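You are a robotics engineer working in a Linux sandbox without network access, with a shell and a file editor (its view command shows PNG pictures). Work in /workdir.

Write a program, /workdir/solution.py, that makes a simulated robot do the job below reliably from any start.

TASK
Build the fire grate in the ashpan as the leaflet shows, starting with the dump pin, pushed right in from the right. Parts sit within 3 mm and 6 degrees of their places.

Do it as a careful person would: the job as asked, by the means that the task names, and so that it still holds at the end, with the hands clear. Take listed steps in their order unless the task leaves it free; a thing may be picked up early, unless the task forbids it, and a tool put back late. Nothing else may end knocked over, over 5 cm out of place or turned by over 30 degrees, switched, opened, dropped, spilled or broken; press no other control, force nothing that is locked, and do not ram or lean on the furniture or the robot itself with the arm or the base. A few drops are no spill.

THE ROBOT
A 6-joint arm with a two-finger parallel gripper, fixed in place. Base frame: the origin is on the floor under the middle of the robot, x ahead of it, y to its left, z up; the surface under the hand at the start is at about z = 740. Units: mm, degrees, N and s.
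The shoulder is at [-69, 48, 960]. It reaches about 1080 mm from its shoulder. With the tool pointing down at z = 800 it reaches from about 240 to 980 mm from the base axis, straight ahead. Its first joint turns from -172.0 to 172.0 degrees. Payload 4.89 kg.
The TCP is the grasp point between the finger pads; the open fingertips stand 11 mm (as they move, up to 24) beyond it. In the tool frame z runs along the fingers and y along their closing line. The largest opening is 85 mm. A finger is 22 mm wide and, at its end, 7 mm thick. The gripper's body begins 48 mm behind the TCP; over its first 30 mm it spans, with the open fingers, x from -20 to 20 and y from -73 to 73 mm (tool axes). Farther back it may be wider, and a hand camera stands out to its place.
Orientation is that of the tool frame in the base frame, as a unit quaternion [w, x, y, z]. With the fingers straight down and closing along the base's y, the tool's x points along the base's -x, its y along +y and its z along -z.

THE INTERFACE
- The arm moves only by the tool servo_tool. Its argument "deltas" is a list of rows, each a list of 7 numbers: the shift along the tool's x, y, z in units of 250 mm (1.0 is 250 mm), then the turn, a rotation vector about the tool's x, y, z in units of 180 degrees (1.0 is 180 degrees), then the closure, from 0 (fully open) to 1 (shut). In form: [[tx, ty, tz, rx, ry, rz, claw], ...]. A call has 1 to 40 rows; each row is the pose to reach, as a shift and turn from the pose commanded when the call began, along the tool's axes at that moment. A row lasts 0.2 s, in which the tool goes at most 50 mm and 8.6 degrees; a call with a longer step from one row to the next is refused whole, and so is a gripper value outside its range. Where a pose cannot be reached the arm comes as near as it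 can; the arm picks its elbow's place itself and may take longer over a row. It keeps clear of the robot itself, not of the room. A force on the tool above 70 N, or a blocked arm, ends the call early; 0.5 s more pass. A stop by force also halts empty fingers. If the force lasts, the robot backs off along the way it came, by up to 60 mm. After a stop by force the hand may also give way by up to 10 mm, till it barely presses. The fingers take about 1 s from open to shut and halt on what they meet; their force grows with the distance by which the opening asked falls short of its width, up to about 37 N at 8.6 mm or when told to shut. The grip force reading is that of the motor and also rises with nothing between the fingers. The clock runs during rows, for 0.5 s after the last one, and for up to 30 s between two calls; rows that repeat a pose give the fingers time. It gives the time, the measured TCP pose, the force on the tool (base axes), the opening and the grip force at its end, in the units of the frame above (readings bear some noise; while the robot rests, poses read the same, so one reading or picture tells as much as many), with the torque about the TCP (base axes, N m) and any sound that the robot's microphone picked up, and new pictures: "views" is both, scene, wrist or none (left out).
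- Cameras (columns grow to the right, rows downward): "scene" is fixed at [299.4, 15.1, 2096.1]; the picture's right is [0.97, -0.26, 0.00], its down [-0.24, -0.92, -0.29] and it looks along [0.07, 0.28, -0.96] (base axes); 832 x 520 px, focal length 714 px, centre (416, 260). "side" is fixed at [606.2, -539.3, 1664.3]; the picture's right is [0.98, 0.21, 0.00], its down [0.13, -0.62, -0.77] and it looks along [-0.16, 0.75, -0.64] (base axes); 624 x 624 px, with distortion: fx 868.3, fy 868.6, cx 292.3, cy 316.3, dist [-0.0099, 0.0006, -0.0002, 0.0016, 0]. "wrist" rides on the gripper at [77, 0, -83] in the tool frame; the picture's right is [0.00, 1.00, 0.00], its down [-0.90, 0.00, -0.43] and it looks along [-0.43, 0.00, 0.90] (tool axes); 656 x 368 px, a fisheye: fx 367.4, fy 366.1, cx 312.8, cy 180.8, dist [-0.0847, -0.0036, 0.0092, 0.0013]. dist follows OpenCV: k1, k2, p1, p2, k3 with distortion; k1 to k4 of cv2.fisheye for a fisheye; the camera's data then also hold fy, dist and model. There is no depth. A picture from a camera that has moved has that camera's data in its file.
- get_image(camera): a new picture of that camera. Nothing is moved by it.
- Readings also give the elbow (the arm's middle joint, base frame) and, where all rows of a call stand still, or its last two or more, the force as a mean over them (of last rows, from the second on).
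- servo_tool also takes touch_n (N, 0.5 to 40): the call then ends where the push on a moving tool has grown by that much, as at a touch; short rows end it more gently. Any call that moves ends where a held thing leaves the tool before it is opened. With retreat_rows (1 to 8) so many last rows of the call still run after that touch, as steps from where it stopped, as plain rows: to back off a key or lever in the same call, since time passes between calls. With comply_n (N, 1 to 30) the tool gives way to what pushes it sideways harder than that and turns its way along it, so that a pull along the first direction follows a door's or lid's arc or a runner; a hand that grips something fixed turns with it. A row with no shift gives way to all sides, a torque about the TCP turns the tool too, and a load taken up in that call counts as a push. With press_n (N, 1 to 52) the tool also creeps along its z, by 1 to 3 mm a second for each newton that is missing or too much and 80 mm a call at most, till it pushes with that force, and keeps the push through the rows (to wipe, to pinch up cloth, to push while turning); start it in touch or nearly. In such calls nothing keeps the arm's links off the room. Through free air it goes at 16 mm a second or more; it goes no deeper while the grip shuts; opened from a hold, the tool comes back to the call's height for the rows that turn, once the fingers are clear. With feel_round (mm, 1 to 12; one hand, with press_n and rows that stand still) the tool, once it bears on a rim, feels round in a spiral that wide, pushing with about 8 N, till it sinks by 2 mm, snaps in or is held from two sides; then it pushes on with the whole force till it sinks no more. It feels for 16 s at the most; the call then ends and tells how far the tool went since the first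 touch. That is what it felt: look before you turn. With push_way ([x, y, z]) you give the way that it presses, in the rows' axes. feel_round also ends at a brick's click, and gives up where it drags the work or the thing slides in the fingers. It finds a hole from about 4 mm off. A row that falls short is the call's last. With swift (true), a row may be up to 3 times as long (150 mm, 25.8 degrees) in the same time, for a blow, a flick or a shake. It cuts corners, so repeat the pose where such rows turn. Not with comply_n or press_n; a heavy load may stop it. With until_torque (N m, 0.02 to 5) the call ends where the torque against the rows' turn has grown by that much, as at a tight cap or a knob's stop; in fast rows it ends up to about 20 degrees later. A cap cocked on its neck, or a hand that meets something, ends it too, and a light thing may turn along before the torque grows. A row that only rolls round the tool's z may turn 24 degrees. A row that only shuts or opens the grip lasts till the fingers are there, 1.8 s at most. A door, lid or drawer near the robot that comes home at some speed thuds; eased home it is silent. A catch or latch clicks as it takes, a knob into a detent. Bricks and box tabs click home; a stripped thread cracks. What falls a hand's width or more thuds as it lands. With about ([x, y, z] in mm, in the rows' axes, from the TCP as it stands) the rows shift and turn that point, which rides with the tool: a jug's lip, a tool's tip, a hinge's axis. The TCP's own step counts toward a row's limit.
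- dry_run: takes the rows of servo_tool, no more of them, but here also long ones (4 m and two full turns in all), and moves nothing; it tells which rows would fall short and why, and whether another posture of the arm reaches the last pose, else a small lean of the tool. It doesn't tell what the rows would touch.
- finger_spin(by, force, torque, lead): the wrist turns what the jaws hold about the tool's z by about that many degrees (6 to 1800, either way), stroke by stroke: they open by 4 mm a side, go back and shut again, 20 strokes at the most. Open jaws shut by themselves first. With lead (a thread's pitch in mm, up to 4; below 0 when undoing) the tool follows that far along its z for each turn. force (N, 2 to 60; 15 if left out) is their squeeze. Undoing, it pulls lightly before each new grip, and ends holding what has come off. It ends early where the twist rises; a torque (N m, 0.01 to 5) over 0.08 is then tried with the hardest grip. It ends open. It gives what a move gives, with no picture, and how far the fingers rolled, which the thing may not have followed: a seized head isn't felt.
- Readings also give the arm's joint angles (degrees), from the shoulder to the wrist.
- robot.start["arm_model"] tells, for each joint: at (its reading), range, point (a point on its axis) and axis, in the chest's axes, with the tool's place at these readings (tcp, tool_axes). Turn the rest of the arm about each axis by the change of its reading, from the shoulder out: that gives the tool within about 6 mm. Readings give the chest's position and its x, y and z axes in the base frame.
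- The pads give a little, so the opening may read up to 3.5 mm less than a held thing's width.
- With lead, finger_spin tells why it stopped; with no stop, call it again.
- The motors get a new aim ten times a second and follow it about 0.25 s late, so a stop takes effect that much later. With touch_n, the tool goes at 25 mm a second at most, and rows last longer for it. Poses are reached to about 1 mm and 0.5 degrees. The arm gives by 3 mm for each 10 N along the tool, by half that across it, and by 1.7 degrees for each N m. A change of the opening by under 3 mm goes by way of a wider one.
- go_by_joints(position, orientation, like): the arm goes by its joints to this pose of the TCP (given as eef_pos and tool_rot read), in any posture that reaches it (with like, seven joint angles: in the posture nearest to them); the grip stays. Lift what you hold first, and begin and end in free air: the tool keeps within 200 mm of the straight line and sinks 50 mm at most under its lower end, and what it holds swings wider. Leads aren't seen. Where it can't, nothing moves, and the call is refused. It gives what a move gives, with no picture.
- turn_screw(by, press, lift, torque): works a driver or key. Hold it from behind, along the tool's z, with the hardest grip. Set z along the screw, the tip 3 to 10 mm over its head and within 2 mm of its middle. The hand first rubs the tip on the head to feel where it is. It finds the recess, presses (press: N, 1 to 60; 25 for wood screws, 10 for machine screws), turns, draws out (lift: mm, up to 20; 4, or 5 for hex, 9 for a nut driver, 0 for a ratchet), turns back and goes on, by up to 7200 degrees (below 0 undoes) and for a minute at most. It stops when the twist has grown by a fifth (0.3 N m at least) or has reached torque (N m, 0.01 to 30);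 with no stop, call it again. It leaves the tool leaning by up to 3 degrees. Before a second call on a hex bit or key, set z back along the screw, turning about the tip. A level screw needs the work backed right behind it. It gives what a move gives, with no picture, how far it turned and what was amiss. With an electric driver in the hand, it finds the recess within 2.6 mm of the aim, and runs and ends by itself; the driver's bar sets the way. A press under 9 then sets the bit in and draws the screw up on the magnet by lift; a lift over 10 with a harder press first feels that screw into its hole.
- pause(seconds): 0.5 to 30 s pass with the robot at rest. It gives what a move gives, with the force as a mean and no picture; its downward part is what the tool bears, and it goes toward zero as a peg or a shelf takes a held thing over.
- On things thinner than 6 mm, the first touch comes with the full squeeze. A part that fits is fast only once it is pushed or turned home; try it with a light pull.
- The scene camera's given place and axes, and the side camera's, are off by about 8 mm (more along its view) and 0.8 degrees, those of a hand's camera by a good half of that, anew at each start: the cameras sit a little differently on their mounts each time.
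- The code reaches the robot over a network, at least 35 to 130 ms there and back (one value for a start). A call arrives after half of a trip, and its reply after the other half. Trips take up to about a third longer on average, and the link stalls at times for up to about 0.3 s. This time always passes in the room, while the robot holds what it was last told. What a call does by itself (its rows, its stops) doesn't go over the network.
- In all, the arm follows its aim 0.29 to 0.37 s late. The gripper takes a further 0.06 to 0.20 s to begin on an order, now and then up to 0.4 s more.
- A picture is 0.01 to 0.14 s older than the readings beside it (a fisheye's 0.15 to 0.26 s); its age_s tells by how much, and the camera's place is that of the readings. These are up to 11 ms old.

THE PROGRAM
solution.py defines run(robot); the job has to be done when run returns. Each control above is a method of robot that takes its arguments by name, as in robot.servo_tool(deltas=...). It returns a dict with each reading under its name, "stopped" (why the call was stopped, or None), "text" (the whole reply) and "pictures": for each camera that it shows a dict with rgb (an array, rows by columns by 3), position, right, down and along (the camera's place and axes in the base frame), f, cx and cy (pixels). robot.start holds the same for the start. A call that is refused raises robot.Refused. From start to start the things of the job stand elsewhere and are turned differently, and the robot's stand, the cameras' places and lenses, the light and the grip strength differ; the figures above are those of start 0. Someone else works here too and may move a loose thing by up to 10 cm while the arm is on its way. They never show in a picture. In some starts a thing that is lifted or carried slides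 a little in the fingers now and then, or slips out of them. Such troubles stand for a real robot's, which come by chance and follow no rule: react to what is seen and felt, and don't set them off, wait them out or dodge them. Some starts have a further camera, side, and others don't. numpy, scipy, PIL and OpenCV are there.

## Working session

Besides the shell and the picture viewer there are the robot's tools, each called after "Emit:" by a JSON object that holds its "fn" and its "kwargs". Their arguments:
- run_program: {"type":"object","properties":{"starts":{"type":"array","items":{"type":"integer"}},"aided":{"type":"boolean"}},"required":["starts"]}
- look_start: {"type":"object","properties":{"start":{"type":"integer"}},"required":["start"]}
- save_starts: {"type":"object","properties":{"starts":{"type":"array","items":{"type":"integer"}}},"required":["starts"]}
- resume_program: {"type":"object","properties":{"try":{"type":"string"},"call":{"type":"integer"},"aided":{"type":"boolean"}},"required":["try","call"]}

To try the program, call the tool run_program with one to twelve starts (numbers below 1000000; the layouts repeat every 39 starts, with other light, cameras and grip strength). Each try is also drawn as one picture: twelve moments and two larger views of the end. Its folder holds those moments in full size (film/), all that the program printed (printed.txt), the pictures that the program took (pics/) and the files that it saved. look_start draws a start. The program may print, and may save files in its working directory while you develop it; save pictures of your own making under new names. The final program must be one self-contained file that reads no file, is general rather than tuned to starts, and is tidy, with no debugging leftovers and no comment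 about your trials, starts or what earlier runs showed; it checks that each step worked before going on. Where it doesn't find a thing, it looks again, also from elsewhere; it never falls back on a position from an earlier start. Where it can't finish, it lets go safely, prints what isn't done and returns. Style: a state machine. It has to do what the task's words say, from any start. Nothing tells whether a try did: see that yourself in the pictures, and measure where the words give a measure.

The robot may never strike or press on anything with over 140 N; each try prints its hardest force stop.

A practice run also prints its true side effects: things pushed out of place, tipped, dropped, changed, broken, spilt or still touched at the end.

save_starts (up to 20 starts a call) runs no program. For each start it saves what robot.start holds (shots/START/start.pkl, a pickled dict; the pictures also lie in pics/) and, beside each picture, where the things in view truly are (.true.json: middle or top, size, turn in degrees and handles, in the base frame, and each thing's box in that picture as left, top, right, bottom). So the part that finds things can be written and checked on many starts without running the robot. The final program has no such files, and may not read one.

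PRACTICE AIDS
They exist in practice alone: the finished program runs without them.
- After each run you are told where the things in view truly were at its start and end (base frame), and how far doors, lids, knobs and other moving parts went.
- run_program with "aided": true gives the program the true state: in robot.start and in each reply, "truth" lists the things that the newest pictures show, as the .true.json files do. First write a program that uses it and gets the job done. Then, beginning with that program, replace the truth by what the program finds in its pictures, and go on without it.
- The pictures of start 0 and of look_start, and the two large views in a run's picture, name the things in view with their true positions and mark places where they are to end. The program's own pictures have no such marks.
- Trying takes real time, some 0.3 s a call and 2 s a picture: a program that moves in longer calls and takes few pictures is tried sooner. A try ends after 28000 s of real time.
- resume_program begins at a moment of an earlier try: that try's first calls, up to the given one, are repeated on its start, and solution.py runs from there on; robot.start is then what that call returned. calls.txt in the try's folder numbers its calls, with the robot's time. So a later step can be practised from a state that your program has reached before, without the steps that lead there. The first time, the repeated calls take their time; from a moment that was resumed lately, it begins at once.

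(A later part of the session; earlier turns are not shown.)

View /workdir/v/m0.png

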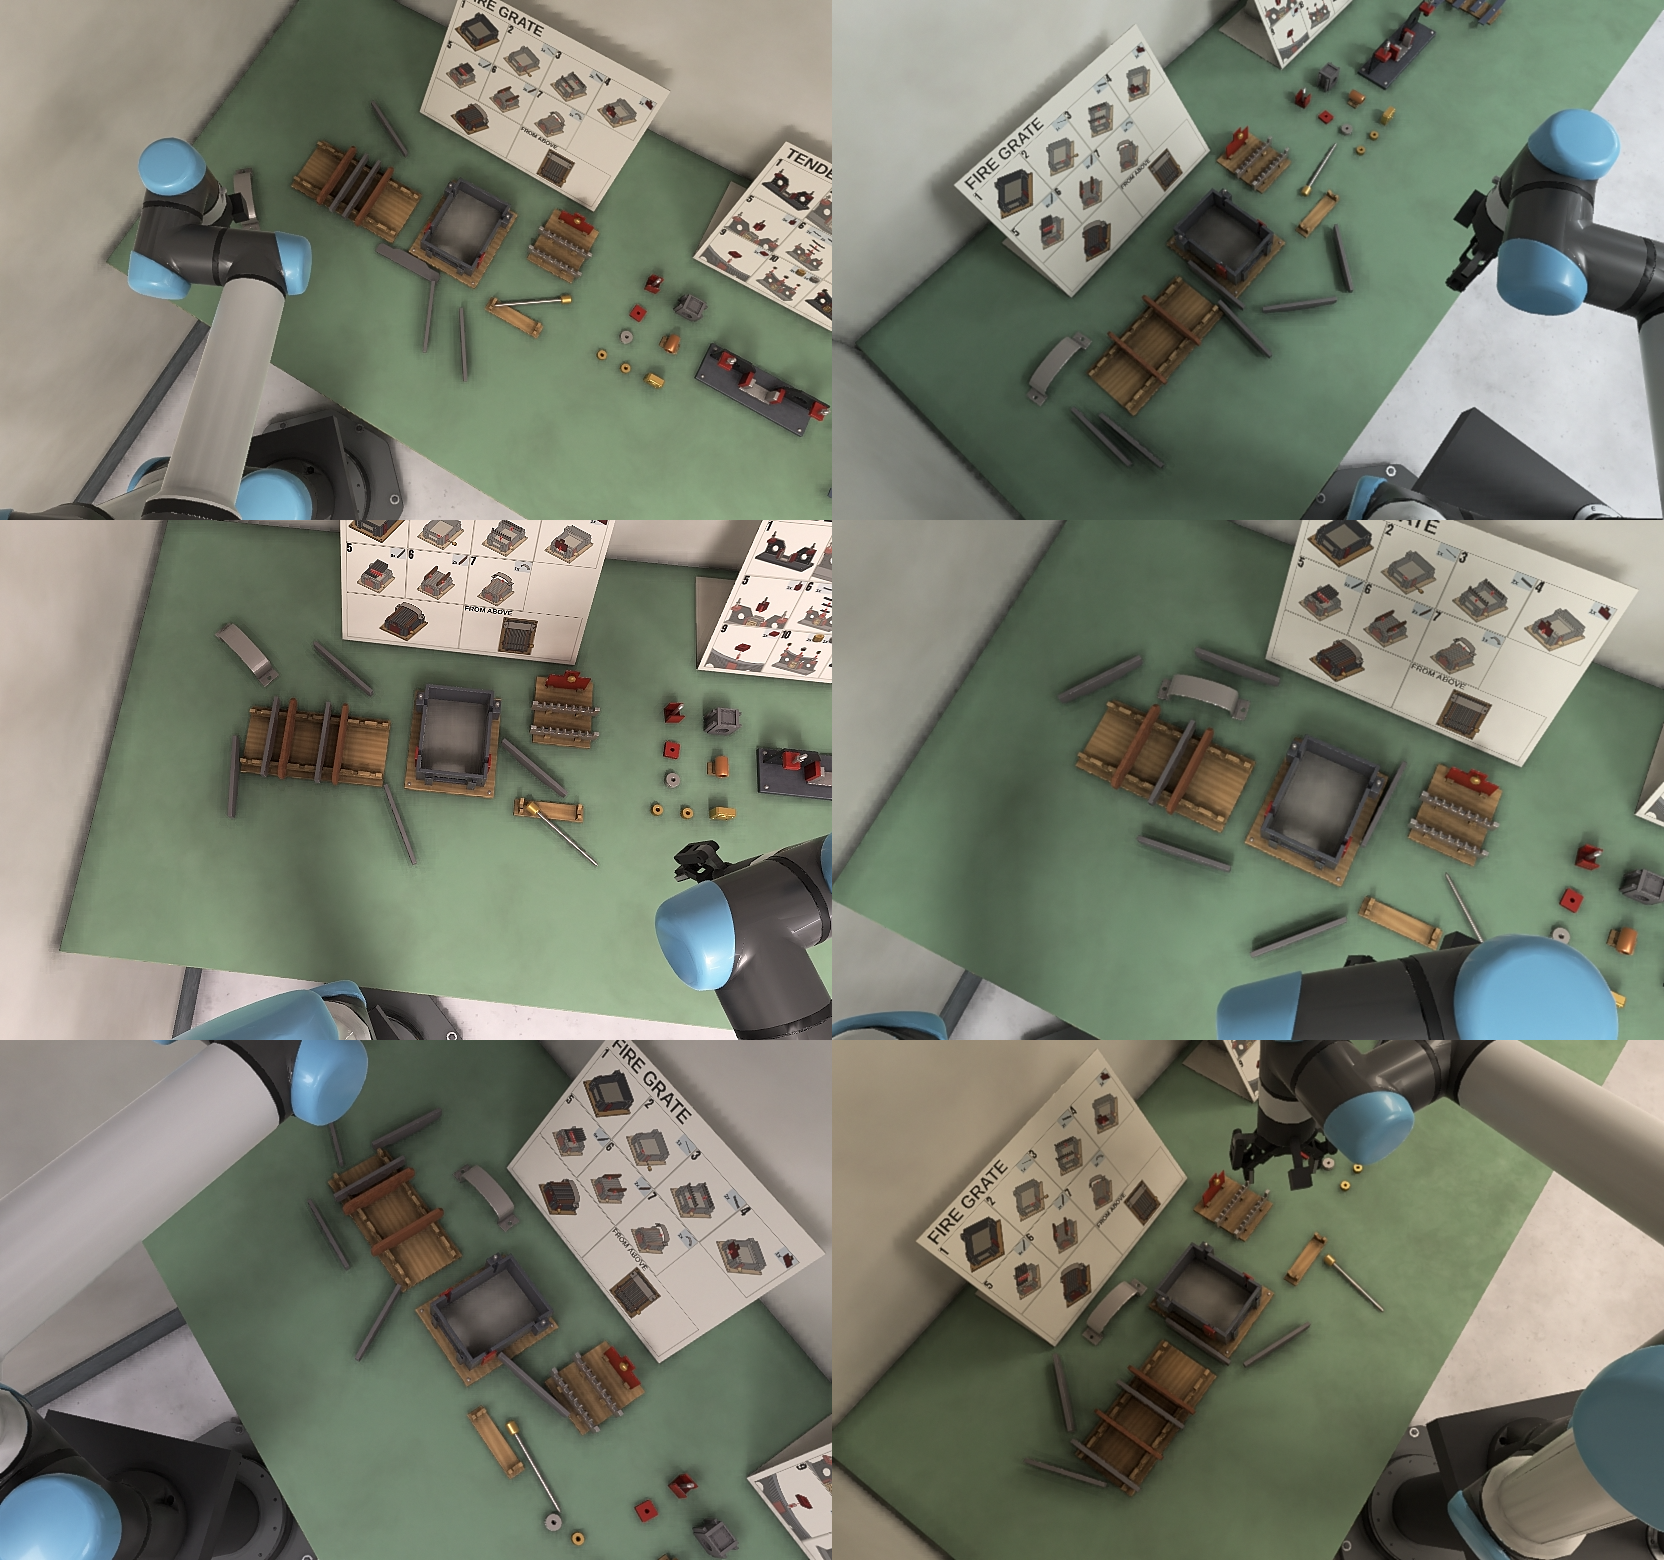

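```bash
cd /workdir; python3 -c "
import json,glob,pickle
for s in range(39):
    d=pickle.load(open(f'shots/{s}/start.pkl','rb'))
    print('== start',s,list(d['pictures']),d['eef_pos'],d['tool_rot'],'chest',d['chest position'],'sh',d['arm_model']['point'][1])
    seen={}
    for f in glob.glob(f'shots/{s}/pics/*.true.json'):
        for t in json.load(open(f))['things']:
            seen[(t['name'],tuple(t['centre']))]=t
    if s<14:
      for k in sorted(seen):
        t=seen[k]
        print('  ',t['name'],t['centre'],t['size'],t['yaw'],t['tilt'],t['foot_top_z'],{a:b for a,b in t.items() if a not in ('name','centre','size','yaw','tilt','foot_top_z','box')} or '')
"
```

```text
== start 0 ['scene', 'wrist', 'side'] [79.5, 433.6, 1007.2] [0.0, 0.0, 1.0, 0.0] chest [-0.2, -0.1, 960.0] sh [-69.2, 48.4, 0.0]
   dump pin [585.0, 249.0, 748.0] [151.0, 16.0, 16.0] -10.0 0 [740.0, 756.0] 
   grey fire bar [293.0, 576.0, 764.0] [7.0, 140.0, 28.0] -45.0 0 [750.0, 778.0] 
   grey fire bar [315.0, 555.0, 764.0] [7.0, 140.0, 28.0] -45.0 0 [750.0, 778.0] 
   grey fire bar [371.0, 391.0, 743.0] [7.0, 140.0, 28.0] -23.0 90 [740.0, 747.0] 
   grey fire bar [380.0, 270.0, 754.0] [7.0, 140.0, 28.0] -22.0 0 [740.0, 768.0] 
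   grey fire bar [402.0, 677.0, 754.0] [7.0, 140.0, 28.0] 16.0 0 [740.0, 768.0] 
   grey fire bar [429.0, 202.0, 754.0] [7.0, 140.0, 28.0] 168.0 0 [740.0, 768.0] 
   red damper [707.0, 374.0, 779.0] [70.0, 14.0, 66.0] -45.0 0 [746.0, 812.0] 
   steel fire arch [83.0, 602.0, 760.0] [142.0, 34.0, 39.0] 86.0 0 [740.0, 779.0] 
   tall side bar [272.0, 598.0, 768.0] [7.0, 140.0, 37.0] -45.0 0 [750.0, 787.0] 
   tall side bar [336.0, 534.0, 768.0] [7.0, 140.0, 37.0] -45.0 0 [750.0, 787.0] 
   toothed bearer [647.0, 315.0, 759.0] [115.0, 6.0, 26.0] -45.0 0 [746.0, 772.0] 
   toothed bearer [679.0, 346.0, 759.0] [115.0, 6.0, 26.0] -45.0 0 [746.0, 772.0] 
== start 1 ['scene', 'wrist', 'side'] [316.9, -308.0, 1024.8] [0.0, -0.001, 1.0, -0.001] chest [-0.2, 0.1, 960.1] sh [189.4, 47.9, 0.0]
   dump pin [656.0, -460.0, 746.0] [151.0, 16.0, 16.0] 100.0 2 [735.0, 756.0] 
   grey fire bar [496.0, -316.0, 754.0] [7.0, 140.0, 28.0] -132.0 0 [740.0, 768.0] 
   grey fire bar [503.0, -186.0, 754.0] [7.0, 140.0, 28.0] -42.0 0 [740.0, 768.0] 
   grey fire bar [553.0, -85.0, 754.0] [7.0, 140.0, 28.0] 82.0 0 [740.0, 768.0] 
   grey fire bar [577.0, 188.0, 754.0] [7.0, 140.0, 28.0] 92.0 0 [740.0, 768.0] 
   grey fire bar [621.0, 216.0, 754.0] [7.0, 140.0, 28.0] -92.0 0 [740.0, 768.0] 
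   grey fire bar [649.0, -117.0, 754.0] [7.0, 140.0, 28.0] 89.0 0 [740.0, 768.0] 
   red damper [815.0, -385.0, 779.0] [70.0, 14.0, 66.0] -90.0 0 [746.0, 812.0] 
   steel fire arch [769.0, 181.0, 760.0] [142.0, 34.0, 39.0] -84.0 0 [740.0, 779.0] 
   tall side bar [665.0, -10.0, 768.0] [7.0, 140.0, 37.0] -90.0 0 [750.0, 787.0] 
   tall side bar [665.0, 80.0, 768.0] [7.0, 140.0, 37.0] -90.0 0 [750.0, 787.0] 
   toothed bearer [730.0, -385.0, 759.0] [115.0, 6.0, 26.0] -90.0 0 [746.0, 772.0] 
   toothed bearer [775.0, -385.0, 759.0] [115.0, 6.0, 26.0] -90.0 0 [746.0, 772.0] 
== start 2 ['scene', 'wrist', 'side'] [565.8, -25.1, 1022.4] [0.0, 0.0, 1.0, 0.0] chest [0.0, 0.2, 960.0] sh [103.0, 131.1, 0.0]
   brass axlebox cover [794.0, 9.0, 756.0] [32.0, 32.0, 15.0] -45.0 90 [740.0, 772.0] 
   brass hanger nut [718.0, 81.0, 745.0] [18.0, 17.0, 11.0] -45.0 0 [740.0, 751.0] 
   brass hanger nut [753.0, 46.0, 745.0] [18.0, 17.0, 11.0] -45.0 0 [740.0, 751.0] 
   dump pin [566.0, 149.0, 748.0] [151.0, 16.0, 16.0] 99.0 4 [735.0, 762.0] 
   grey fire bar [197.0, 568.0, 754.0] [7.0, 140.0, 28.0] 142.0 0 [740.0, 768.0] 
   grey fire bar [286.0, 583.0, 764.0] [7.0, 140.0, 28.0] -45.0 0 [750.0, 778.0] 
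   grey fire bar [350.0, 520.0, 764.0] [7.0, 140.0, 28.0] -45.0 0 [750.0, 778.0] 
   grey fire bar [365.0, 330.0, 754.0] [7.0, 140.0, 28.0] 162.0 0 [740.0, 768.0] 
   grey fire bar [460.0, 611.0, 754.0] [7.0, 140.0, 28.0] -171.0 0 [740.0, 768.0] 
   grey fire bar [601.0, 264.0, 754.0] [7.0, 140.0, 28.0] -172.0 0 [740.0, 768.0] 
   red damper [742.0, 339.0, 779.0] [70.0, 14.0, 66.0] -45.0 0 [746.0, 812.0] 
   steel fire arch [344.0, 749.0, 760.0] [142.0, 34.0, 39.0] 94.0 0 [740.0, 779.0] 
   tall side bar [308.0, 562.0, 768.0] [7.0, 140.0, 37.0] -45.0 0 [750.0, 787.0] 
   tall side bar [371.0, 499.0, 768.0] [7.0, 140.0, 37.0] -45.0 0 [750.0, 787.0] 
   toothed bearer [682.0, 279.0, 759.0] [115.0, 6.0, 26.0] -45.0 0 [746.0, 772.0] 
   toothed bearer [714.0, 311.0, 759.0] [115.0, 6.0, 26.0] -45.0 0 [746.0, 772.0] 
== start 3 ['scene', 'wrist', 'side'] [468.6, -363.8, 1107.0] [0.0, 0.0, 1.0, 0.0] chest [0.2, -0.1, 959.8] sh [174.2, 77.4, 0.0]
   brass hanger nut [615.0, -550.0, 745.0] [18.0, 17.0, 11.0] -90.0 0 [740.0, 751.0] 
   dump pin [638.0, -458.0, 746.0] [151.0, 16.0, 16.0] -132.0 2 [735.0, 756.0] 
   grey fire bar [515.0, -250.0, 754.0] [7.0, 140.0, 28.0] 45.0 0 [740.0, 768.0] 
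   grey fire bar [552.0, -55.0, 754.0] [7.0, 140.0, 28.0] 7.0 0 [740.0, 768.0] 
   grey fire bar [665.0, 20.0, 764.0] [7.0, 140.0, 28.0] -90.0 0 [750.0, 778.0] 
   grey fire bar [740.0, -284.0, 754.0] [7.0, 140.0, 28.0] -93.0 0 [740.0, 768.0] 
   grey fire bar [742.0, 185.0, 754.0] [7.0, 140.0, 28.0] 54.0 0 [740.0, 768.0] 
   grey fire bar [849.0, 3.0, 754.0] [7.0, 140.0, 28.0] 2.0 0 [740.0, 768.0] 
   red damper [815.0, -385.0, 779.0] [70.0, 14.0, 66.0] -90.0 0 [746.0, 812.0] 
   steel fire arch [784.0, 31.0, 760.0] [142.0, 34.0, 39.0] 99.0 0 [740.0, 779.0] 
   tall side bar [665.0, -10.0, 768.0] [7.0, 140.0, 37.0] -90.0 0 [750.0, 787.0] 
   tall side bar [665.0, 80.0, 768.0] [7.0, 140.0, 37.0] -90.0 0 [750.0, 787.0] 
   toothed bearer [730.0, -385.0, 759.0] [115.0, 6.0, 26.0] -90.0 0 [746.0, 772.0] 
   toothed bearer [775.0, -385.0, 759.0] [115.0, 6.0, 26.0] -90.0 0 [746.0, 772.0] 
== start 4 ['scene', 'wrist', 'side'] [207.1, 567.4, 1092.7] [0.0, 0.0, 1.0, 0.0] chest [0.0, 0.1, 960.0] sh [-62.1, 64.3, 0.0]
   dump pin [604.0, 205.0, 746.0] [151.0, 16.0, 16.0] 130.0 67 [733.0, 759.0] 
   grey fire bar [162.0, 704.0, 754.0] [7.0, 140.0, 28.0] -153.0 0 [740.0, 768.0] 
   grey fire bar [205.0, 506.0, 754.0] [7.0, 140.0, 28.0] 42.0 0 [740.0, 768.0] 
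   grey fire bar [251.0, 619.0, 764.0] [7.0, 140.0, 28.0] -45.0 0 [750.0, 778.0] 
   grey fire bar [291.0, 735.0, 754.0] [7.0, 140.0, 28.0] 133.0 0 [740.0, 768.0] 
   grey fire bar [323.0, 374.0, 754.0] [7.0, 140.0, 28.0] 164.0 0 [740.0, 768.0] 
   grey fire bar [581.0, 326.0, 755.0] [7.0, 140.0, 28.0] -121.0 1 [739.0, 770.0] 
   red damper [707.0, 374.0, 779.0] [70.0, 14.0, 66.0] -45.0 0 [746.0, 812.0] 
   steel fire arch [452.0, 640.0, 760.0] [142.0, 34.0, 39.0] -40.0 0 [740.0, 779.0] 
   tall side bar [272.0, 598.0, 768.0] [7.0, 140.0, 37.0] -45.0 0 [750.0, 787.0] 
   tall side bar [336.0, 534.0, 768.0] [7.0, 140.0, 37.0] -45.0 0 [750.0, 787.0] 
   toothed bearer [647.0, 315.0, 759.0] [115.0, 6.0, 26.0] -45.0 0 [746.0, 772.0] 
   toothed bearer [679.0, 346.0, 759.0] [115.0, 6.0, 26.0] -45.0 0 [746.0, 772.0] 
== start 5 ['scene', 'wrist', 'side'] [525.6, 326.0, 1033.4] [-0.001, 0.0, 1.0, 0.0] chest [-0.2, 0.1, 960.0] sh [9.8, 128.5, 0.0]
   brass hanger nut [647.0, 152.0, 745.0] [18.0, 17.0, 11.0] -45.0 0 [740.0, 751.0] 
   dump pin [437.0, 187.0, 746.0] [151.0, 16.0, 16.0] 32.0 2 [735.0, 756.0] 
   grey fire bar [194.0, 675.0, 764.0] [7.0, 140.0, 28.0] -45.0 0 [750.0, 778.0] 
   grey fire bar [197.0, 744.0, 754.0] [7.0, 140.0, 28.0] -27.0 0 [740.0, 768.0] 
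   grey fire bar [279.0, 590.0, 764.0] [7.0, 140.0, 28.0] -45.0 0 [750.0, 778.0] 
   grey fire bar [331.0, 737.0, 754.0] [7.0, 140.0, 28.0] -83.0 0 [740.0, 768.0] 
   grey fire bar [345.0, 356.0, 754.0] [7.0, 140.0, 28.0] -158.0 0 [740.0, 768.0] 
   grey fire bar [377.0, 494.0, 754.0] [7.0, 140.0, 28.0] -46.0 0 [740.0, 768.0] 
   red clamp block [742.0, 212.0, 744.0] [24.0, 26.0, 8.0] -52.0 0 [740.0, 748.0] 
   red damper [671.0, 410.0, 779.0] [70.0, 14.0, 66.0] -45.0 0 [746.0, 812.0] 
   steel centre nut [704.0, 173.0, 746.0] [24.0, 23.0, 12.0] -45.0 0 [740.0, 752.0] 
   steel fire arch [469.0, 635.0, 760.0] [142.0, 34.0, 39.0] -49.0 0 [740.0, 779.0] 
   tall side bar [237.0, 633.0, 768.0] [7.0, 140.0, 37.0] -45.0 0 [750.0, 787.0] 
   tall side bar [301.0, 569.0, 768.0] [7.0, 140.0, 37.0] -45.0 0 [750.0, 787.0] 
   toothed bearer [612.0, 350.0, 759.0] [115.0, 6.0, 26.0] -45.0 0 [746.0, 772.0] 
   toothed bearer [643.0, 382.0, 759.0] [115.0, 6.0, 26.0] -45.0 0 [746.0, 772.0] 
== start 6 ['scene', 'wrist', 'side'] [471.7, -228.5, 1101.5] [-0.001, -0.001, 1.0, -0.001] chest [0.3, -0.1, 960.1] sh [158.5, 96.7, 0.0]
   brass hanger nut [665.0, -400.0, 745.0] [18.0, 17.0, 11.0] -90.0 0 [740.0, 751.0] 
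   brass hanger nut [665.0, -350.0, 745.0] [18.0, 17.0, 11.0] -90.0 0 [740.0, 751.0] 
   dump pin [676.0, -73.0, 752.0] [151.0, 16.0, 16.0] 153.0 4 [740.0, 765.0] 
   grey fire bar [591.0, 72.0, 754.0] [7.0, 140.0, 28.0] -156.0 0 [740.0, 768.0] 
   grey fire bar [670.0, 420.0, 754.0] [7.0, 140.0, 28.0] -74.0 0 [740.0, 768.0] 
   grey fire bar [715.0, 160.0, 764.0] [7.0, 140.0, 28.0] -90.0 0 [750.0, 778.0] 
   grey fire bar [727.0, 90.0, 754.0] [7.0, 140.0, 28.0] 95.0 0 [740.0, 768.0] 
   grey fire bar [860.0, 3.0, 743.0] [7.0, 140.0, 28.0] -179.0 90 [740.0, 747.0] 
   grey fire bar [913.0, 199.0, 754.0] [7.0, 140.0, 28.0] 177.0 0 [740.0, 768.0] 
   red damper [865.0, -185.0, 779.0] [70.0, 14.0, 66.0] -90.0 0 [746.0, 812.0] 
   steel fire arch [833.0, 225.0, 760.0] [142.0, 34.0, 39.0] -96.0 0 [740.0, 779.0] 
   tall side bar [715.0, 190.0, 768.0] [7.0, 140.0, 37.0] -90.0 0 [750.0, 787.0] 
   tall side bar [715.0, 280.0, 768.0] [7.0, 140.0, 37.0] -90.0 0 [750.0, 787.0] 
   toothed bearer [780.0, -185.0, 759.0] [115.0, 6.0, 26.0] -90.0 0 [746.0, 772.0] 
   toothed bearer [825.0, -185.0, 759.0] [115.0, 6.0, 26.0] -90.0 0 [746.0, 772.0] 
== start 7 ['scene', 'wrist', 'side'] [297.9, 409.8, 1108.9] [0.0, 0.0, 1.0, 0.0] chest [-0.0, 0.0, 959.8] sh [-34.9, 100.2, 0.0]
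   dump pin [771.0, 181.0, 746.0] [151.0, 16.0, 16.0] -146.0 2 [735.0, 756.0] 
   grey fire bar [349.0, 711.0, 754.0] [7.0, 140.0, 28.0] -54.0 0 [740.0, 768.0] 
   grey fire bar [371.0, 640.0, 764.0] [7.0, 140.0, 28.0] -45.0 0 [750.0, 778.0] 
   grey fire bar [433.0, 736.0, 754.0] [7.0, 140.0, 28.0] 134.0 0 [740.0, 768.0] 
   grey fire bar [456.0, 555.0, 764.0] [7.0, 140.0, 28.0] -45.0 0 [750.0, 778.0] 
   grey fire bar [478.0, 372.0, 755.0] [7.0, 140.0, 28.0] -64.0 1 [739.0, 770.0] 
   grey fire bar [546.0, 262.0, 754.0] [7.0, 140.0, 28.0] -124.0 0 [740.0, 768.0] 
   red damper [848.0, 374.0, 779.0] [70.0, 14.0, 66.0] -45.0 0 [746.0, 812.0] 
   steel fire arch [568.0, 653.0, 760.0] [142.0, 34.0, 39.0] -24.0 0 [740.0, 779.0] 
   tall side bar [414.0, 598.0, 768.0] [7.0, 140.0, 37.0] -45.0 0 [750.0, 787.0] 
   tall side bar [477.0, 534.0, 768.0] [7.0, 140.0, 37.0] -45.0 0 [750.0, 787.0] 
   toothed bearer [788.0, 315.0, 759.0] [115.0, 6.0, 26.0] -45.0 0 [746.0, 772.0] 
   toothed bearer [820.0, 346.0, 759.0] [115.0, 6.0, 26.0] -45.0 0 [746.0, 772.0] 
== start 8 ['scene', 'wrist', 'side'] [482.3, 330.7, 1076.1] [0.0, 0.0, 1.0, 0.0] chest [-0.1, 0.0, 959.9] sh [4.7, 126.4, 0.0]
   brass hanger nut [647.0, 152.0, 745.0] [18.0, 17.0, 11.0] -45.0 0 [740.0, 751.0] 
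   dump pin [555.0, 336.0, 746.0] [151.0, 16.0, 16.0] 154.0 45 [732.0, 760.0] 
   grey fire bar [119.0, 720.0, 754.0] [7.0, 140.0, 28.0] 71.0 0 [740.0, 768.0] 
   grey fire bar [234.0, 450.0, 754.0] [7.0, 140.0, 28.0] 41.0 0 [740.0, 768.0] 
   grey fire bar [294.0, 437.0, 754.0] [7.0, 140.0, 28.0] -131.0 0 [740.0, 768.0] 
   grey fire bar [339.0, 754.0, 754.0] [7.0, 140.0, 28.0] 4.0 0 [740.0, 768.0] 
   grey fire bar [357.0, 348.0, 755.0] [7.0, 140.0, 28.0] -64.0 1 [739.0, 770.0] 
   grey fire bar [590.0, 492.0, 743.0] [7.0, 140.0, 28.0] -4.0 90 [740.0, 747.0] 
   red clamp block [742.0, 212.0, 744.0] [24.0, 26.0, 8.0] -52.0 0 [740.0, 748.0] 
   red damper [671.0, 410.0, 779.0] [70.0, 14.0, 66.0] -45.0 0 [746.0, 812.0] 
   steel centre nut [704.0, 173.0, 746.0] [24.0, 23.0, 12.0] -45.0 0 [740.0, 752.0] 
   steel fire arch [461.0, 611.0, 760.0] [142.0, 34.0, 39.0] 160.0 0 [740.0, 779.0] 
   tall side bar [237.0, 633.0, 768.0] [7.0, 140.0, 37.0] -45.0 0 [750.0, 787.0] 
   tall side bar [301.0, 569.0, 768.0] [7.0, 140.0, 37.0] -45.0 0 [750.0, 787.0] 
   toothed bearer [612.0, 350.0, 759.0] [115.0, 6.0, 26.0] -45.0 0 [746.0, 772.0] 
   toothed bearer [646.0, 380.0, 759.0] [115.0, 6.0, 26.0] -45.0 0 [746.0, 772.0] 
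== start 9 ['scene', 'wrist', 'side'] [618.4, 154.7, 1037.7] [-0.001, 0.001, 1.0, -0.001] chest [0.0, 0.1, 960.0] sh [54.9, 137.9, 0.0]
   brass hanger nut [753.0, 117.0, 745.0] [18.0, 17.0, 11.0] -45.0 0 [740.0, 751.0] 
   brass hanger nut [788.0, 81.0, 745.0] [18.0, 17.0, 11.0] -45.0 0 [740.0, 751.0] 
   dump pin [593.0, 253.0, 748.0] [151.0, 16.0, 16.0] 30.0 0 [740.0, 756.0] 
   grey fire bar [297.0, 686.0, 754.0] [7.0, 140.0, 28.0] 132.0 0 [740.0, 768.0] 
   grey fire bar [364.0, 576.0, 764.0] [7.0, 140.0, 28.0] -45.0 0 [750.0, 778.0] 
   grey fire bar [389.0, 354.0, 754.0] [7.0, 140.0, 28.0] -141.0 0 [740.0, 768.0] 
   grey fire bar [446.0, 735.0, 754.0] [7.0, 140.0, 28.0] -25.0 0 [740.0, 768.0] 
   grey fire bar [449.0, 491.0, 764.0] [7.0, 140.0, 28.0] -45.0 0 [750.0, 778.0] 
   grey fire bar [509.0, 590.0, 754.0] [7.0, 140.0, 28.0] 42.0 0 [740.0, 768.0] 
   red damper [777.0, 374.0, 779.0] [70.0, 14.0, 66.0] -45.0 0 [746.0, 812.0] 
   steel centre nut [810.0, 138.0, 746.0] [24.0, 23.0, 12.0] -45.0 0 [740.0, 752.0] 
   steel fire arch [267.0, 751.0, 760.0] [142.0, 34.0, 39.0] -128.0 0 [740.0, 779.0] 
   tall side bar [343.0, 598.0, 768.0] [7.0, 140.0, 37.0] -45.0 0 [750.0, 787.0] 
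   tall side bar [407.0, 534.0, 768.0] [7.0, 140.0, 37.0] -45.0 0 [750.0, 787.0] 
   toothed bearer [718.0, 315.0, 759.0] [115.0, 6.0, 26.0] -45.0 0 [746.0, 772.0] 
   toothed bearer [750.0, 346.0, 759.0] [115.0, 6.0, 26.0] -45.0 0 [746.0, 772.0] 
== start 10 ['scene', 'wrist', 'side'] [145.6, 542.9, 1102.1] [0.0, 0.0, 1.0, 0.0] chest [0.1, 0.1, 960.0] sh [-67.0, 54.1, 0.0]
   dump pin [570.0, 165.0, 748.0] [151.0, 16.0, 16.0] 116.0 4 [735.0, 762.0] 
   grey fire bar [189.0, 674.0, 754.0] [7.0, 140.0, 28.0] 157.0 0 [740.0, 768.0] 
   grey fire bar [209.0, 508.0, 754.0] [7.0, 140.0, 28.0] -152.0 0 [740.0, 768.0] 
   grey fire bar [287.0, 410.0, 754.0] [7.0, 140.0, 28.0] -47.0 0 [740.0, 768.0] 
   grey fire bar [293.0, 576.0, 764.0] [7.0, 140.0, 28.0] -45.0 0 [750.0, 778.0] 
   grey fire bar [404.0, 328.0, 755.0] [7.0, 140.0, 28.0] -95.0 1 [739.0, 770.0] 
   grey fire bar [560.0, 527.0, 754.0] [7.0, 140.0, 28.0] -106.0 0 [740.0, 768.0] 
   red damper [707.0, 374.0, 779.0] [70.0, 14.0, 66.0] -45.0 0 [746.0, 812.0] 
   steel fire arch [456.0, 766.0, 760.0] [142.0, 34.0, 39.0] -156.0 0 [740.0, 779.0] 
   tall side bar [272.0, 598.0, 768.0] [7.0, 140.0, 37.0] -45.0 0 [750.0, 787.0] 
   tall side bar [336.0, 534.0, 768.0] [7.0, 140.0, 37.0] -45.0 0 [750.0, 787.0] 
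   toothed bearer [647.0, 315.0, 759.0] [115.0, 6.0, 26.0] -45.0 0 [746.0, 772.0] 
   toothed bearer [679.0, 346.0, 759.0] [115.0, 6.0, 26.0] -45.0 0 [746.0, 772.0] 
== start 11 ['scene', 'wrist', 'side'] [560.5, 5.3, 1088.8] [0.0, 0.0, 1.0, 0.0] chest [0.1, -0.0, 960.0] sh [95.6, 133.3, 0.0]
   brass hanger nut [788.0, 11.0, 745.0] [18.0, 17.0, 11.0] -45.0 0 [740.0, 751.0] 
   brass hanger nut [824.0, -25.0, 745.0] [18.0, 17.0, 11.0] -45.0 0 [740.0, 751.0] 
   dump pin [707.0, 102.0, 746.0] [151.0, 16.0, 16.0] -74.0 23 [733.0, 759.0] 
   grey fire bar [242.0, 491.0, 743.0] [7.0, 140.0, 28.0] 113.0 90 [740.0, 747.0] 
   grey fire bar [286.0, 571.0, 754.0] [7.0, 140.0, 28.0] 102.0 0 [740.0, 768.0] 
   grey fire bar [397.0, 278.0, 754.0] [7.0, 140.0, 28.0] -137.0 0 [740.0, 768.0] 
   grey fire bar [400.0, 470.0, 764.0] [7.0, 140.0, 28.0] -45.0 0 [750.0, 778.0] 
   grey fire bar [421.0, 449.0, 764.0] [7.0, 140.0, 28.0] -45.0 0 [750.0, 778.0] 
   grey fire bar [532.0, 119.0, 754.0] [7.0, 140.0, 28.0] -122.0 0 [740.0, 768.0] 
   red damper [813.0, 268.0, 779.0] [70.0, 14.0, 66.0] -45.0 0 [746.0, 812.0] 
   steel centre nut [845.0, 32.0, 746.0] [24.0, 23.0, 12.0] -45.0 0 [740.0, 752.0] 
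   steel fire arch [527.0, 500.0, 760.0] [142.0, 34.0, 39.0] -47.0 0 [740.0, 779.0] 
   tall side bar [378.0, 491.0, 768.0] [7.0, 140.0, 37.0] -45.0 0 [750.0, 787.0] 
   tall side bar [442.0, 428.0, 768.0] [7.0, 140.0, 37.0] -45.0 0 [750.0, 787.0] 
   toothed bearer [753.0, 209.0, 759.0] [115.0, 6.0, 26.0] -45.0 0 [746.0, 772.0] 
   toothed bearer [785.0, 240.0, 759.0] [115.0, 6.0, 26.0] -45.0 0 [746.0, 772.0] 
== start 12 ['scene', 'wrist', 'side'] [559.7, -31.5, 1107.4] [0.0, 0.0, 1.0, 0.0] chest [0.3, -0.0, 959.9] sh [105.2, 130.4, 0.0]
   dump pin [696.0, -293.0, 748.0] [151.0, 16.0, 16.0] -131.0 4 [735.0, 762.0] 
   grey fire bar [614.0, -11.0, 754.0] [7.0, 140.0, 28.0] -180.0 0 [740.0, 768.0] 
   grey fire bar [698.0, 254.0, 754.0] [7.0, 140.0, 28.0] -85.0 0 [740.0, 768.0] 
   grey fire bar [715.0, 100.0, 764.0] [7.0, 140.0, 28.0] -90.0 0 [750.0, 778.0] 
   grey fire bar [715.0, 160.0, 764.0] [7.0, 140.0, 28.0] -90.0 0 [750.0, 778.0] 
   grey fire bar [839.0, -3.0, 754.0] [7.0, 140.0, 28.0] -3.0 0 [740.0, 768.0] 
   grey fire bar [865.0, -185.0, 754.0] [7.0, 140.0, 28.0] -171.0 0 [740.0, 768.0] 
   red damper [864.0, -335.0, 779.0] [70.0, 14.0, 66.0] -90.0 0 [746.0, 812.0] 
   steel fire arch [866.0, 191.0, 760.0] [142.0, 34.0, 39.0] -70.0 0 [740.0, 779.0] 
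   tall side bar [715.0, 40.0, 768.0] [7.0, 140.0, 37.0] -90.0 0 [750.0, 787.0] 
   tall side bar [715.0, 130.0, 768.0] [7.0, 140.0, 37.0] -90.0 0 [750.0, 787.0] 
   toothed bearer [780.0, -335.0, 759.0] [115.0, 6.0, 26.0] -90.0 0 [746.0, 772.0] 
   toothed bearer [825.0, -335.0, 759.0] [115.0, 6.0, 26.0] -90.0 0 [746.0, 772.0] 
== start 13 ['scene', 'wrist', 'side'] [560.3, -12.5, 1044.6] [0.0, 0.0, 1.0, 0.0] chest [-0.1, 0.0, 959.9] sh [100.3, 132.0, 0.0]
   dump pin [732.0, 179.0, 748.0] [151.0, 16.0, 16.0] -112.0 0 [740.0, 756.0] 
   grey fire bar [375.0, 654.0, 754.0] [7.0, 140.0, 28.0] 136.0 0 [740.0, 768.0] 
   grey fire bar [463.0, 619.0, 764.0] [7.0, 140.0, 28.0] -45.0 0 [750.0, 778.0] 
   grey fire bar [552.0, 664.0, 754.0] [7.0, 140.0, 28.0] -136.0 0 [740.0, 768.0] 
   grey fire bar [590.0, 491.0, 764.0] [7.0, 140.0, 28.0] -45.0 0 [750.0, 778.0] 
   grey fire bar [602.0, 343.0, 758.0] [7.0, 140.0, 28.0] -57.0 8 [735.0, 781.0] 
   grey fire bar [668.0, 508.0, 754.0] [7.0, 140.0, 28.0] -42.0 0 [740.0, 768.0] 
   red damper [919.0, 374.0, 779.0] [70.0, 14.0, 66.0] -45.0 0 [746.0, 812.0] 
   steel fire arch [578.0, 709.0, 760.0] [142.0, 34.0, 39.0] 131.0 0 [740.0, 779.0] 
   tall side bar [484.0, 598.0, 768.0] [7.0, 140.0, 37.0] -45.0 0 [750.0, 787.0] 
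   tall side bar [548.0, 534.0, 768.0] [7.0, 140.0, 37.0] -45.0 0 [750.0, 787.0] 
   toothed bearer [859.0, 315.0, 759.0] [115.0, 6.0, 26.0] -45.0 0 [746.0, 772.0] 
   toothed bearer [891.0, 346.0, 759.0] [115.0, 6.0, 26.0] -45.0 0 [746.0, 772.0] 
== start 14 ['scene', 'wrist', 'side'] [0.6, 531.1, 1109.0] [0.0, 0.0, 1.0, 0.0] chest [0.1, 0.1, 960.1] sh [-76.6, 19.5, 0.0]
== start 15 ['scene', 'wrist', 'side'] [530.7, 105.1, 1087.2] [0.0, 0.0, 1.0, 0.0] chest [0.1, 0.1, 960.1] sh [68.6, 137.7, 0.0]
== start 16 ['scene', 'wrist', 'side'] [95.8, 465.8, 1100.6] [0.0, 0.0, 1.0, 0.0] chest [0.1, -0.0, 960.0] sh [-68.8, 49.6, 0.0]
== start 17 ['scene', 'wrist', 'side'] [110.8, 524.4, 1058.7] [0.0, 0.0, 1.0, 0.0] chest [-0.1, -0.1, 960.1] sh [-69.5, 47.8, 0.0]
== start 18 ['scene', 'wrist', 'side'] [343.0, 366.1, 1064.2] [0.0, 0.0, 1.0, 0.0] chest [0.1, -0.1, 959.9] sh [-20.1, 112.4, 0.0]
== start 19 ['scene', 'wrist', 'side'] [488.1, 404.9, 1107.2] [0.0, 0.0, 1.0, 0.0] chest [0.0, -0.0, 960.1] sh [-9.6, 119.2, 0.0]
== start 20 ['scene', 'wrist', 'side'] [518.6, -252.5, 1028.8] [0.0, 0.0, 1.0, 0.0] chest [-0.1, 0.1, 960.1] sh [155.3, 99.8, 0.0]
== start 21 ['scene', 'wrist', 'side'] [457.9, 237.3, 1075.7] [0.001, 0.0, 1.0, 0.0] chest [0.2, -0.0, 959.9] sh [26.6, 133.9, 0.0]
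== start 22 ['scene', 'wrist', 'side'] [457.3, -372.4, 1024.5] [0.0, 0.0, 1.0, 0.0] chest [-0.3, -0.0, 960.1] sh [176.2, 74.4, 0.0]
== start 23 ['scene', 'wrist', 'side'] [198.3, 413.3, 1064.7] [0.0, 0.0, 1.0, 0.0] chest [-0.1, -0.1, 960.1] sh [-51.0, 81.9, 0.0]
== start 24 ['scene', 'wrist', 'side'] [304.9, 546.6, 1102.7] [0.0, 0.0, 1.0, 0.0] chest [0.0, 0.1, 960.1] sh [-50.1, 83.1, 0.0]
== start 25 ['scene', 'wrist', 'side'] [445.3, 226.1, 1015.0] [0.0, 0.0, 1.0, 0.0] chest [0.1, 0.1, 960.1] sh [29.1, 134.5, 0.0]
== start 26 ['scene', 'wrist', 'side'] [9.9, 605.2, 1053.6] [0.0, 0.0, 1.0, 0.0] chest [0.1, -0.0, 960.0] sh [-76.6, 19.3, 0.0]
== start 27 ['scene', 'wrist', 'side'] [261.5, 510.1, 1114.4] [0.0, 0.0, 1.0, 0.0] chest [-0.0, -0.1, 960.1] sh [-52.1, 80.5, 0.0]
== start 28 ['scene', 'wrist', 'side'] [38.5, -479.3, 1111.0] [0.0, 0.0, 1.0, 0.0] chest [-0.1, -0.1, 959.7] sh [190.7, -44.4, 0.0]
== start 29 ['scene', 'wrist', 'side'] [391.4, 499.6, 1023.6] [0.0, 0.0, 1.0, 0.0] chest [-0.1, -0.0, 960.2] sh [-35.0, 100.1, 0.0]
== start 30 ['scene', 'wrist', 'side'] [30.6, 613.0, 1101.0] [0.0, 0.0, 1.0, 0.0] chest [0.1, 0.2, 960.0] sh [-76.0, 23.6, 0.0]
== start 31 ['scene', 'wrist', 'side'] [523.3, 236.6, 1075.5] [0.0, 0.0, 1.0, 0.0] chest [-0.0, -0.1, 960.0] sh [31.0, 134.9, 0.0]
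== start 32 ['scene', 'wrist', 'side'] [618.5, 163.9, 1046.9] [-0.001, 0.001, 1.0, -0.001] chest [-0.1, 0.1, 960.0] sh [52.6, 137.8, 0.0]
== start 33 ['scene', 'wrist', 'side'] [420.2, 418.9, 1076.5] [0.0, 0.0, 1.0, 0.0] chest [0.1, -0.1, 959.9] sh [-19.7, 112.7, 0.0]
== start 34 ['scene', 'wrist', 'side'] [342.2, 456.5, 1055.3] [0.0, -0.001, 1.0, 0.0] chest [0.0, -0.0, 960.1] sh [-35.5, 99.6, 0.0]
== start 35 ['scene', 'wrist', 'side'] [575.9, 166.4, 1013.9] [0.0, 0.0, 1.0, 0.0] chest [0.1, 0.0, 960.2] sh [51.4, 137.7, 0.0]
== start 36 ['scene', 'wrist', 'side'] [35.7, 612.8, 1042.7] [0.0, 0.0, 1.0, 0.0] chest [0.2, 0.0, 959.9] sh [-75.7, 24.8, 0.0]
== start 37 ['scene', 'wrist', 'side'] [518.4, 132.6, 1081.5] [0.0, 0.0, 1.0, 0.0] chest [-0.1, 0.1, 960.1] sh [60.4, 138.0, 0.0]
== start 38 ['scene', 'wrist', 'side'] [296.4, -384.9, 1084.5] [0.0, 0.0, 1.0, 0.0] chest [-0.1, -0.2, 960.0] sh [193.7, 34.1, 0.0]
```

Emit:
{"fn": "look_start", "kwargs": {"start": 3}}

```text
clock: 0.0
eef_pos: [468.6, -363.8, 1107.0]
tool_rot: [0.0, 0.0, 1.0, 0.0]
contact_force: [0.2, -0.3, -0.7]
moment: [-0.03, 0.04, 0.0]
opening: 85.3
finger_force: 0.0
joint angles: [-55.9, 5.4, 0.0, 89.6, 95.0, 90.0, -55.9]
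elbow: [89.5, -26.5, 1380.9]
chest position: [0.2, -0.1, 959.8]
chest axes: [[1.0, 0.0004, 0.0], [-0.0004, 1.0, 0.0], [0.0, 0.0, 1.0]]
pictures: runs/003_start3/pics/000_scene.png, runs/003_start3/pics/000_wrist.png, runs/003_start3/pics/000_side.png
```

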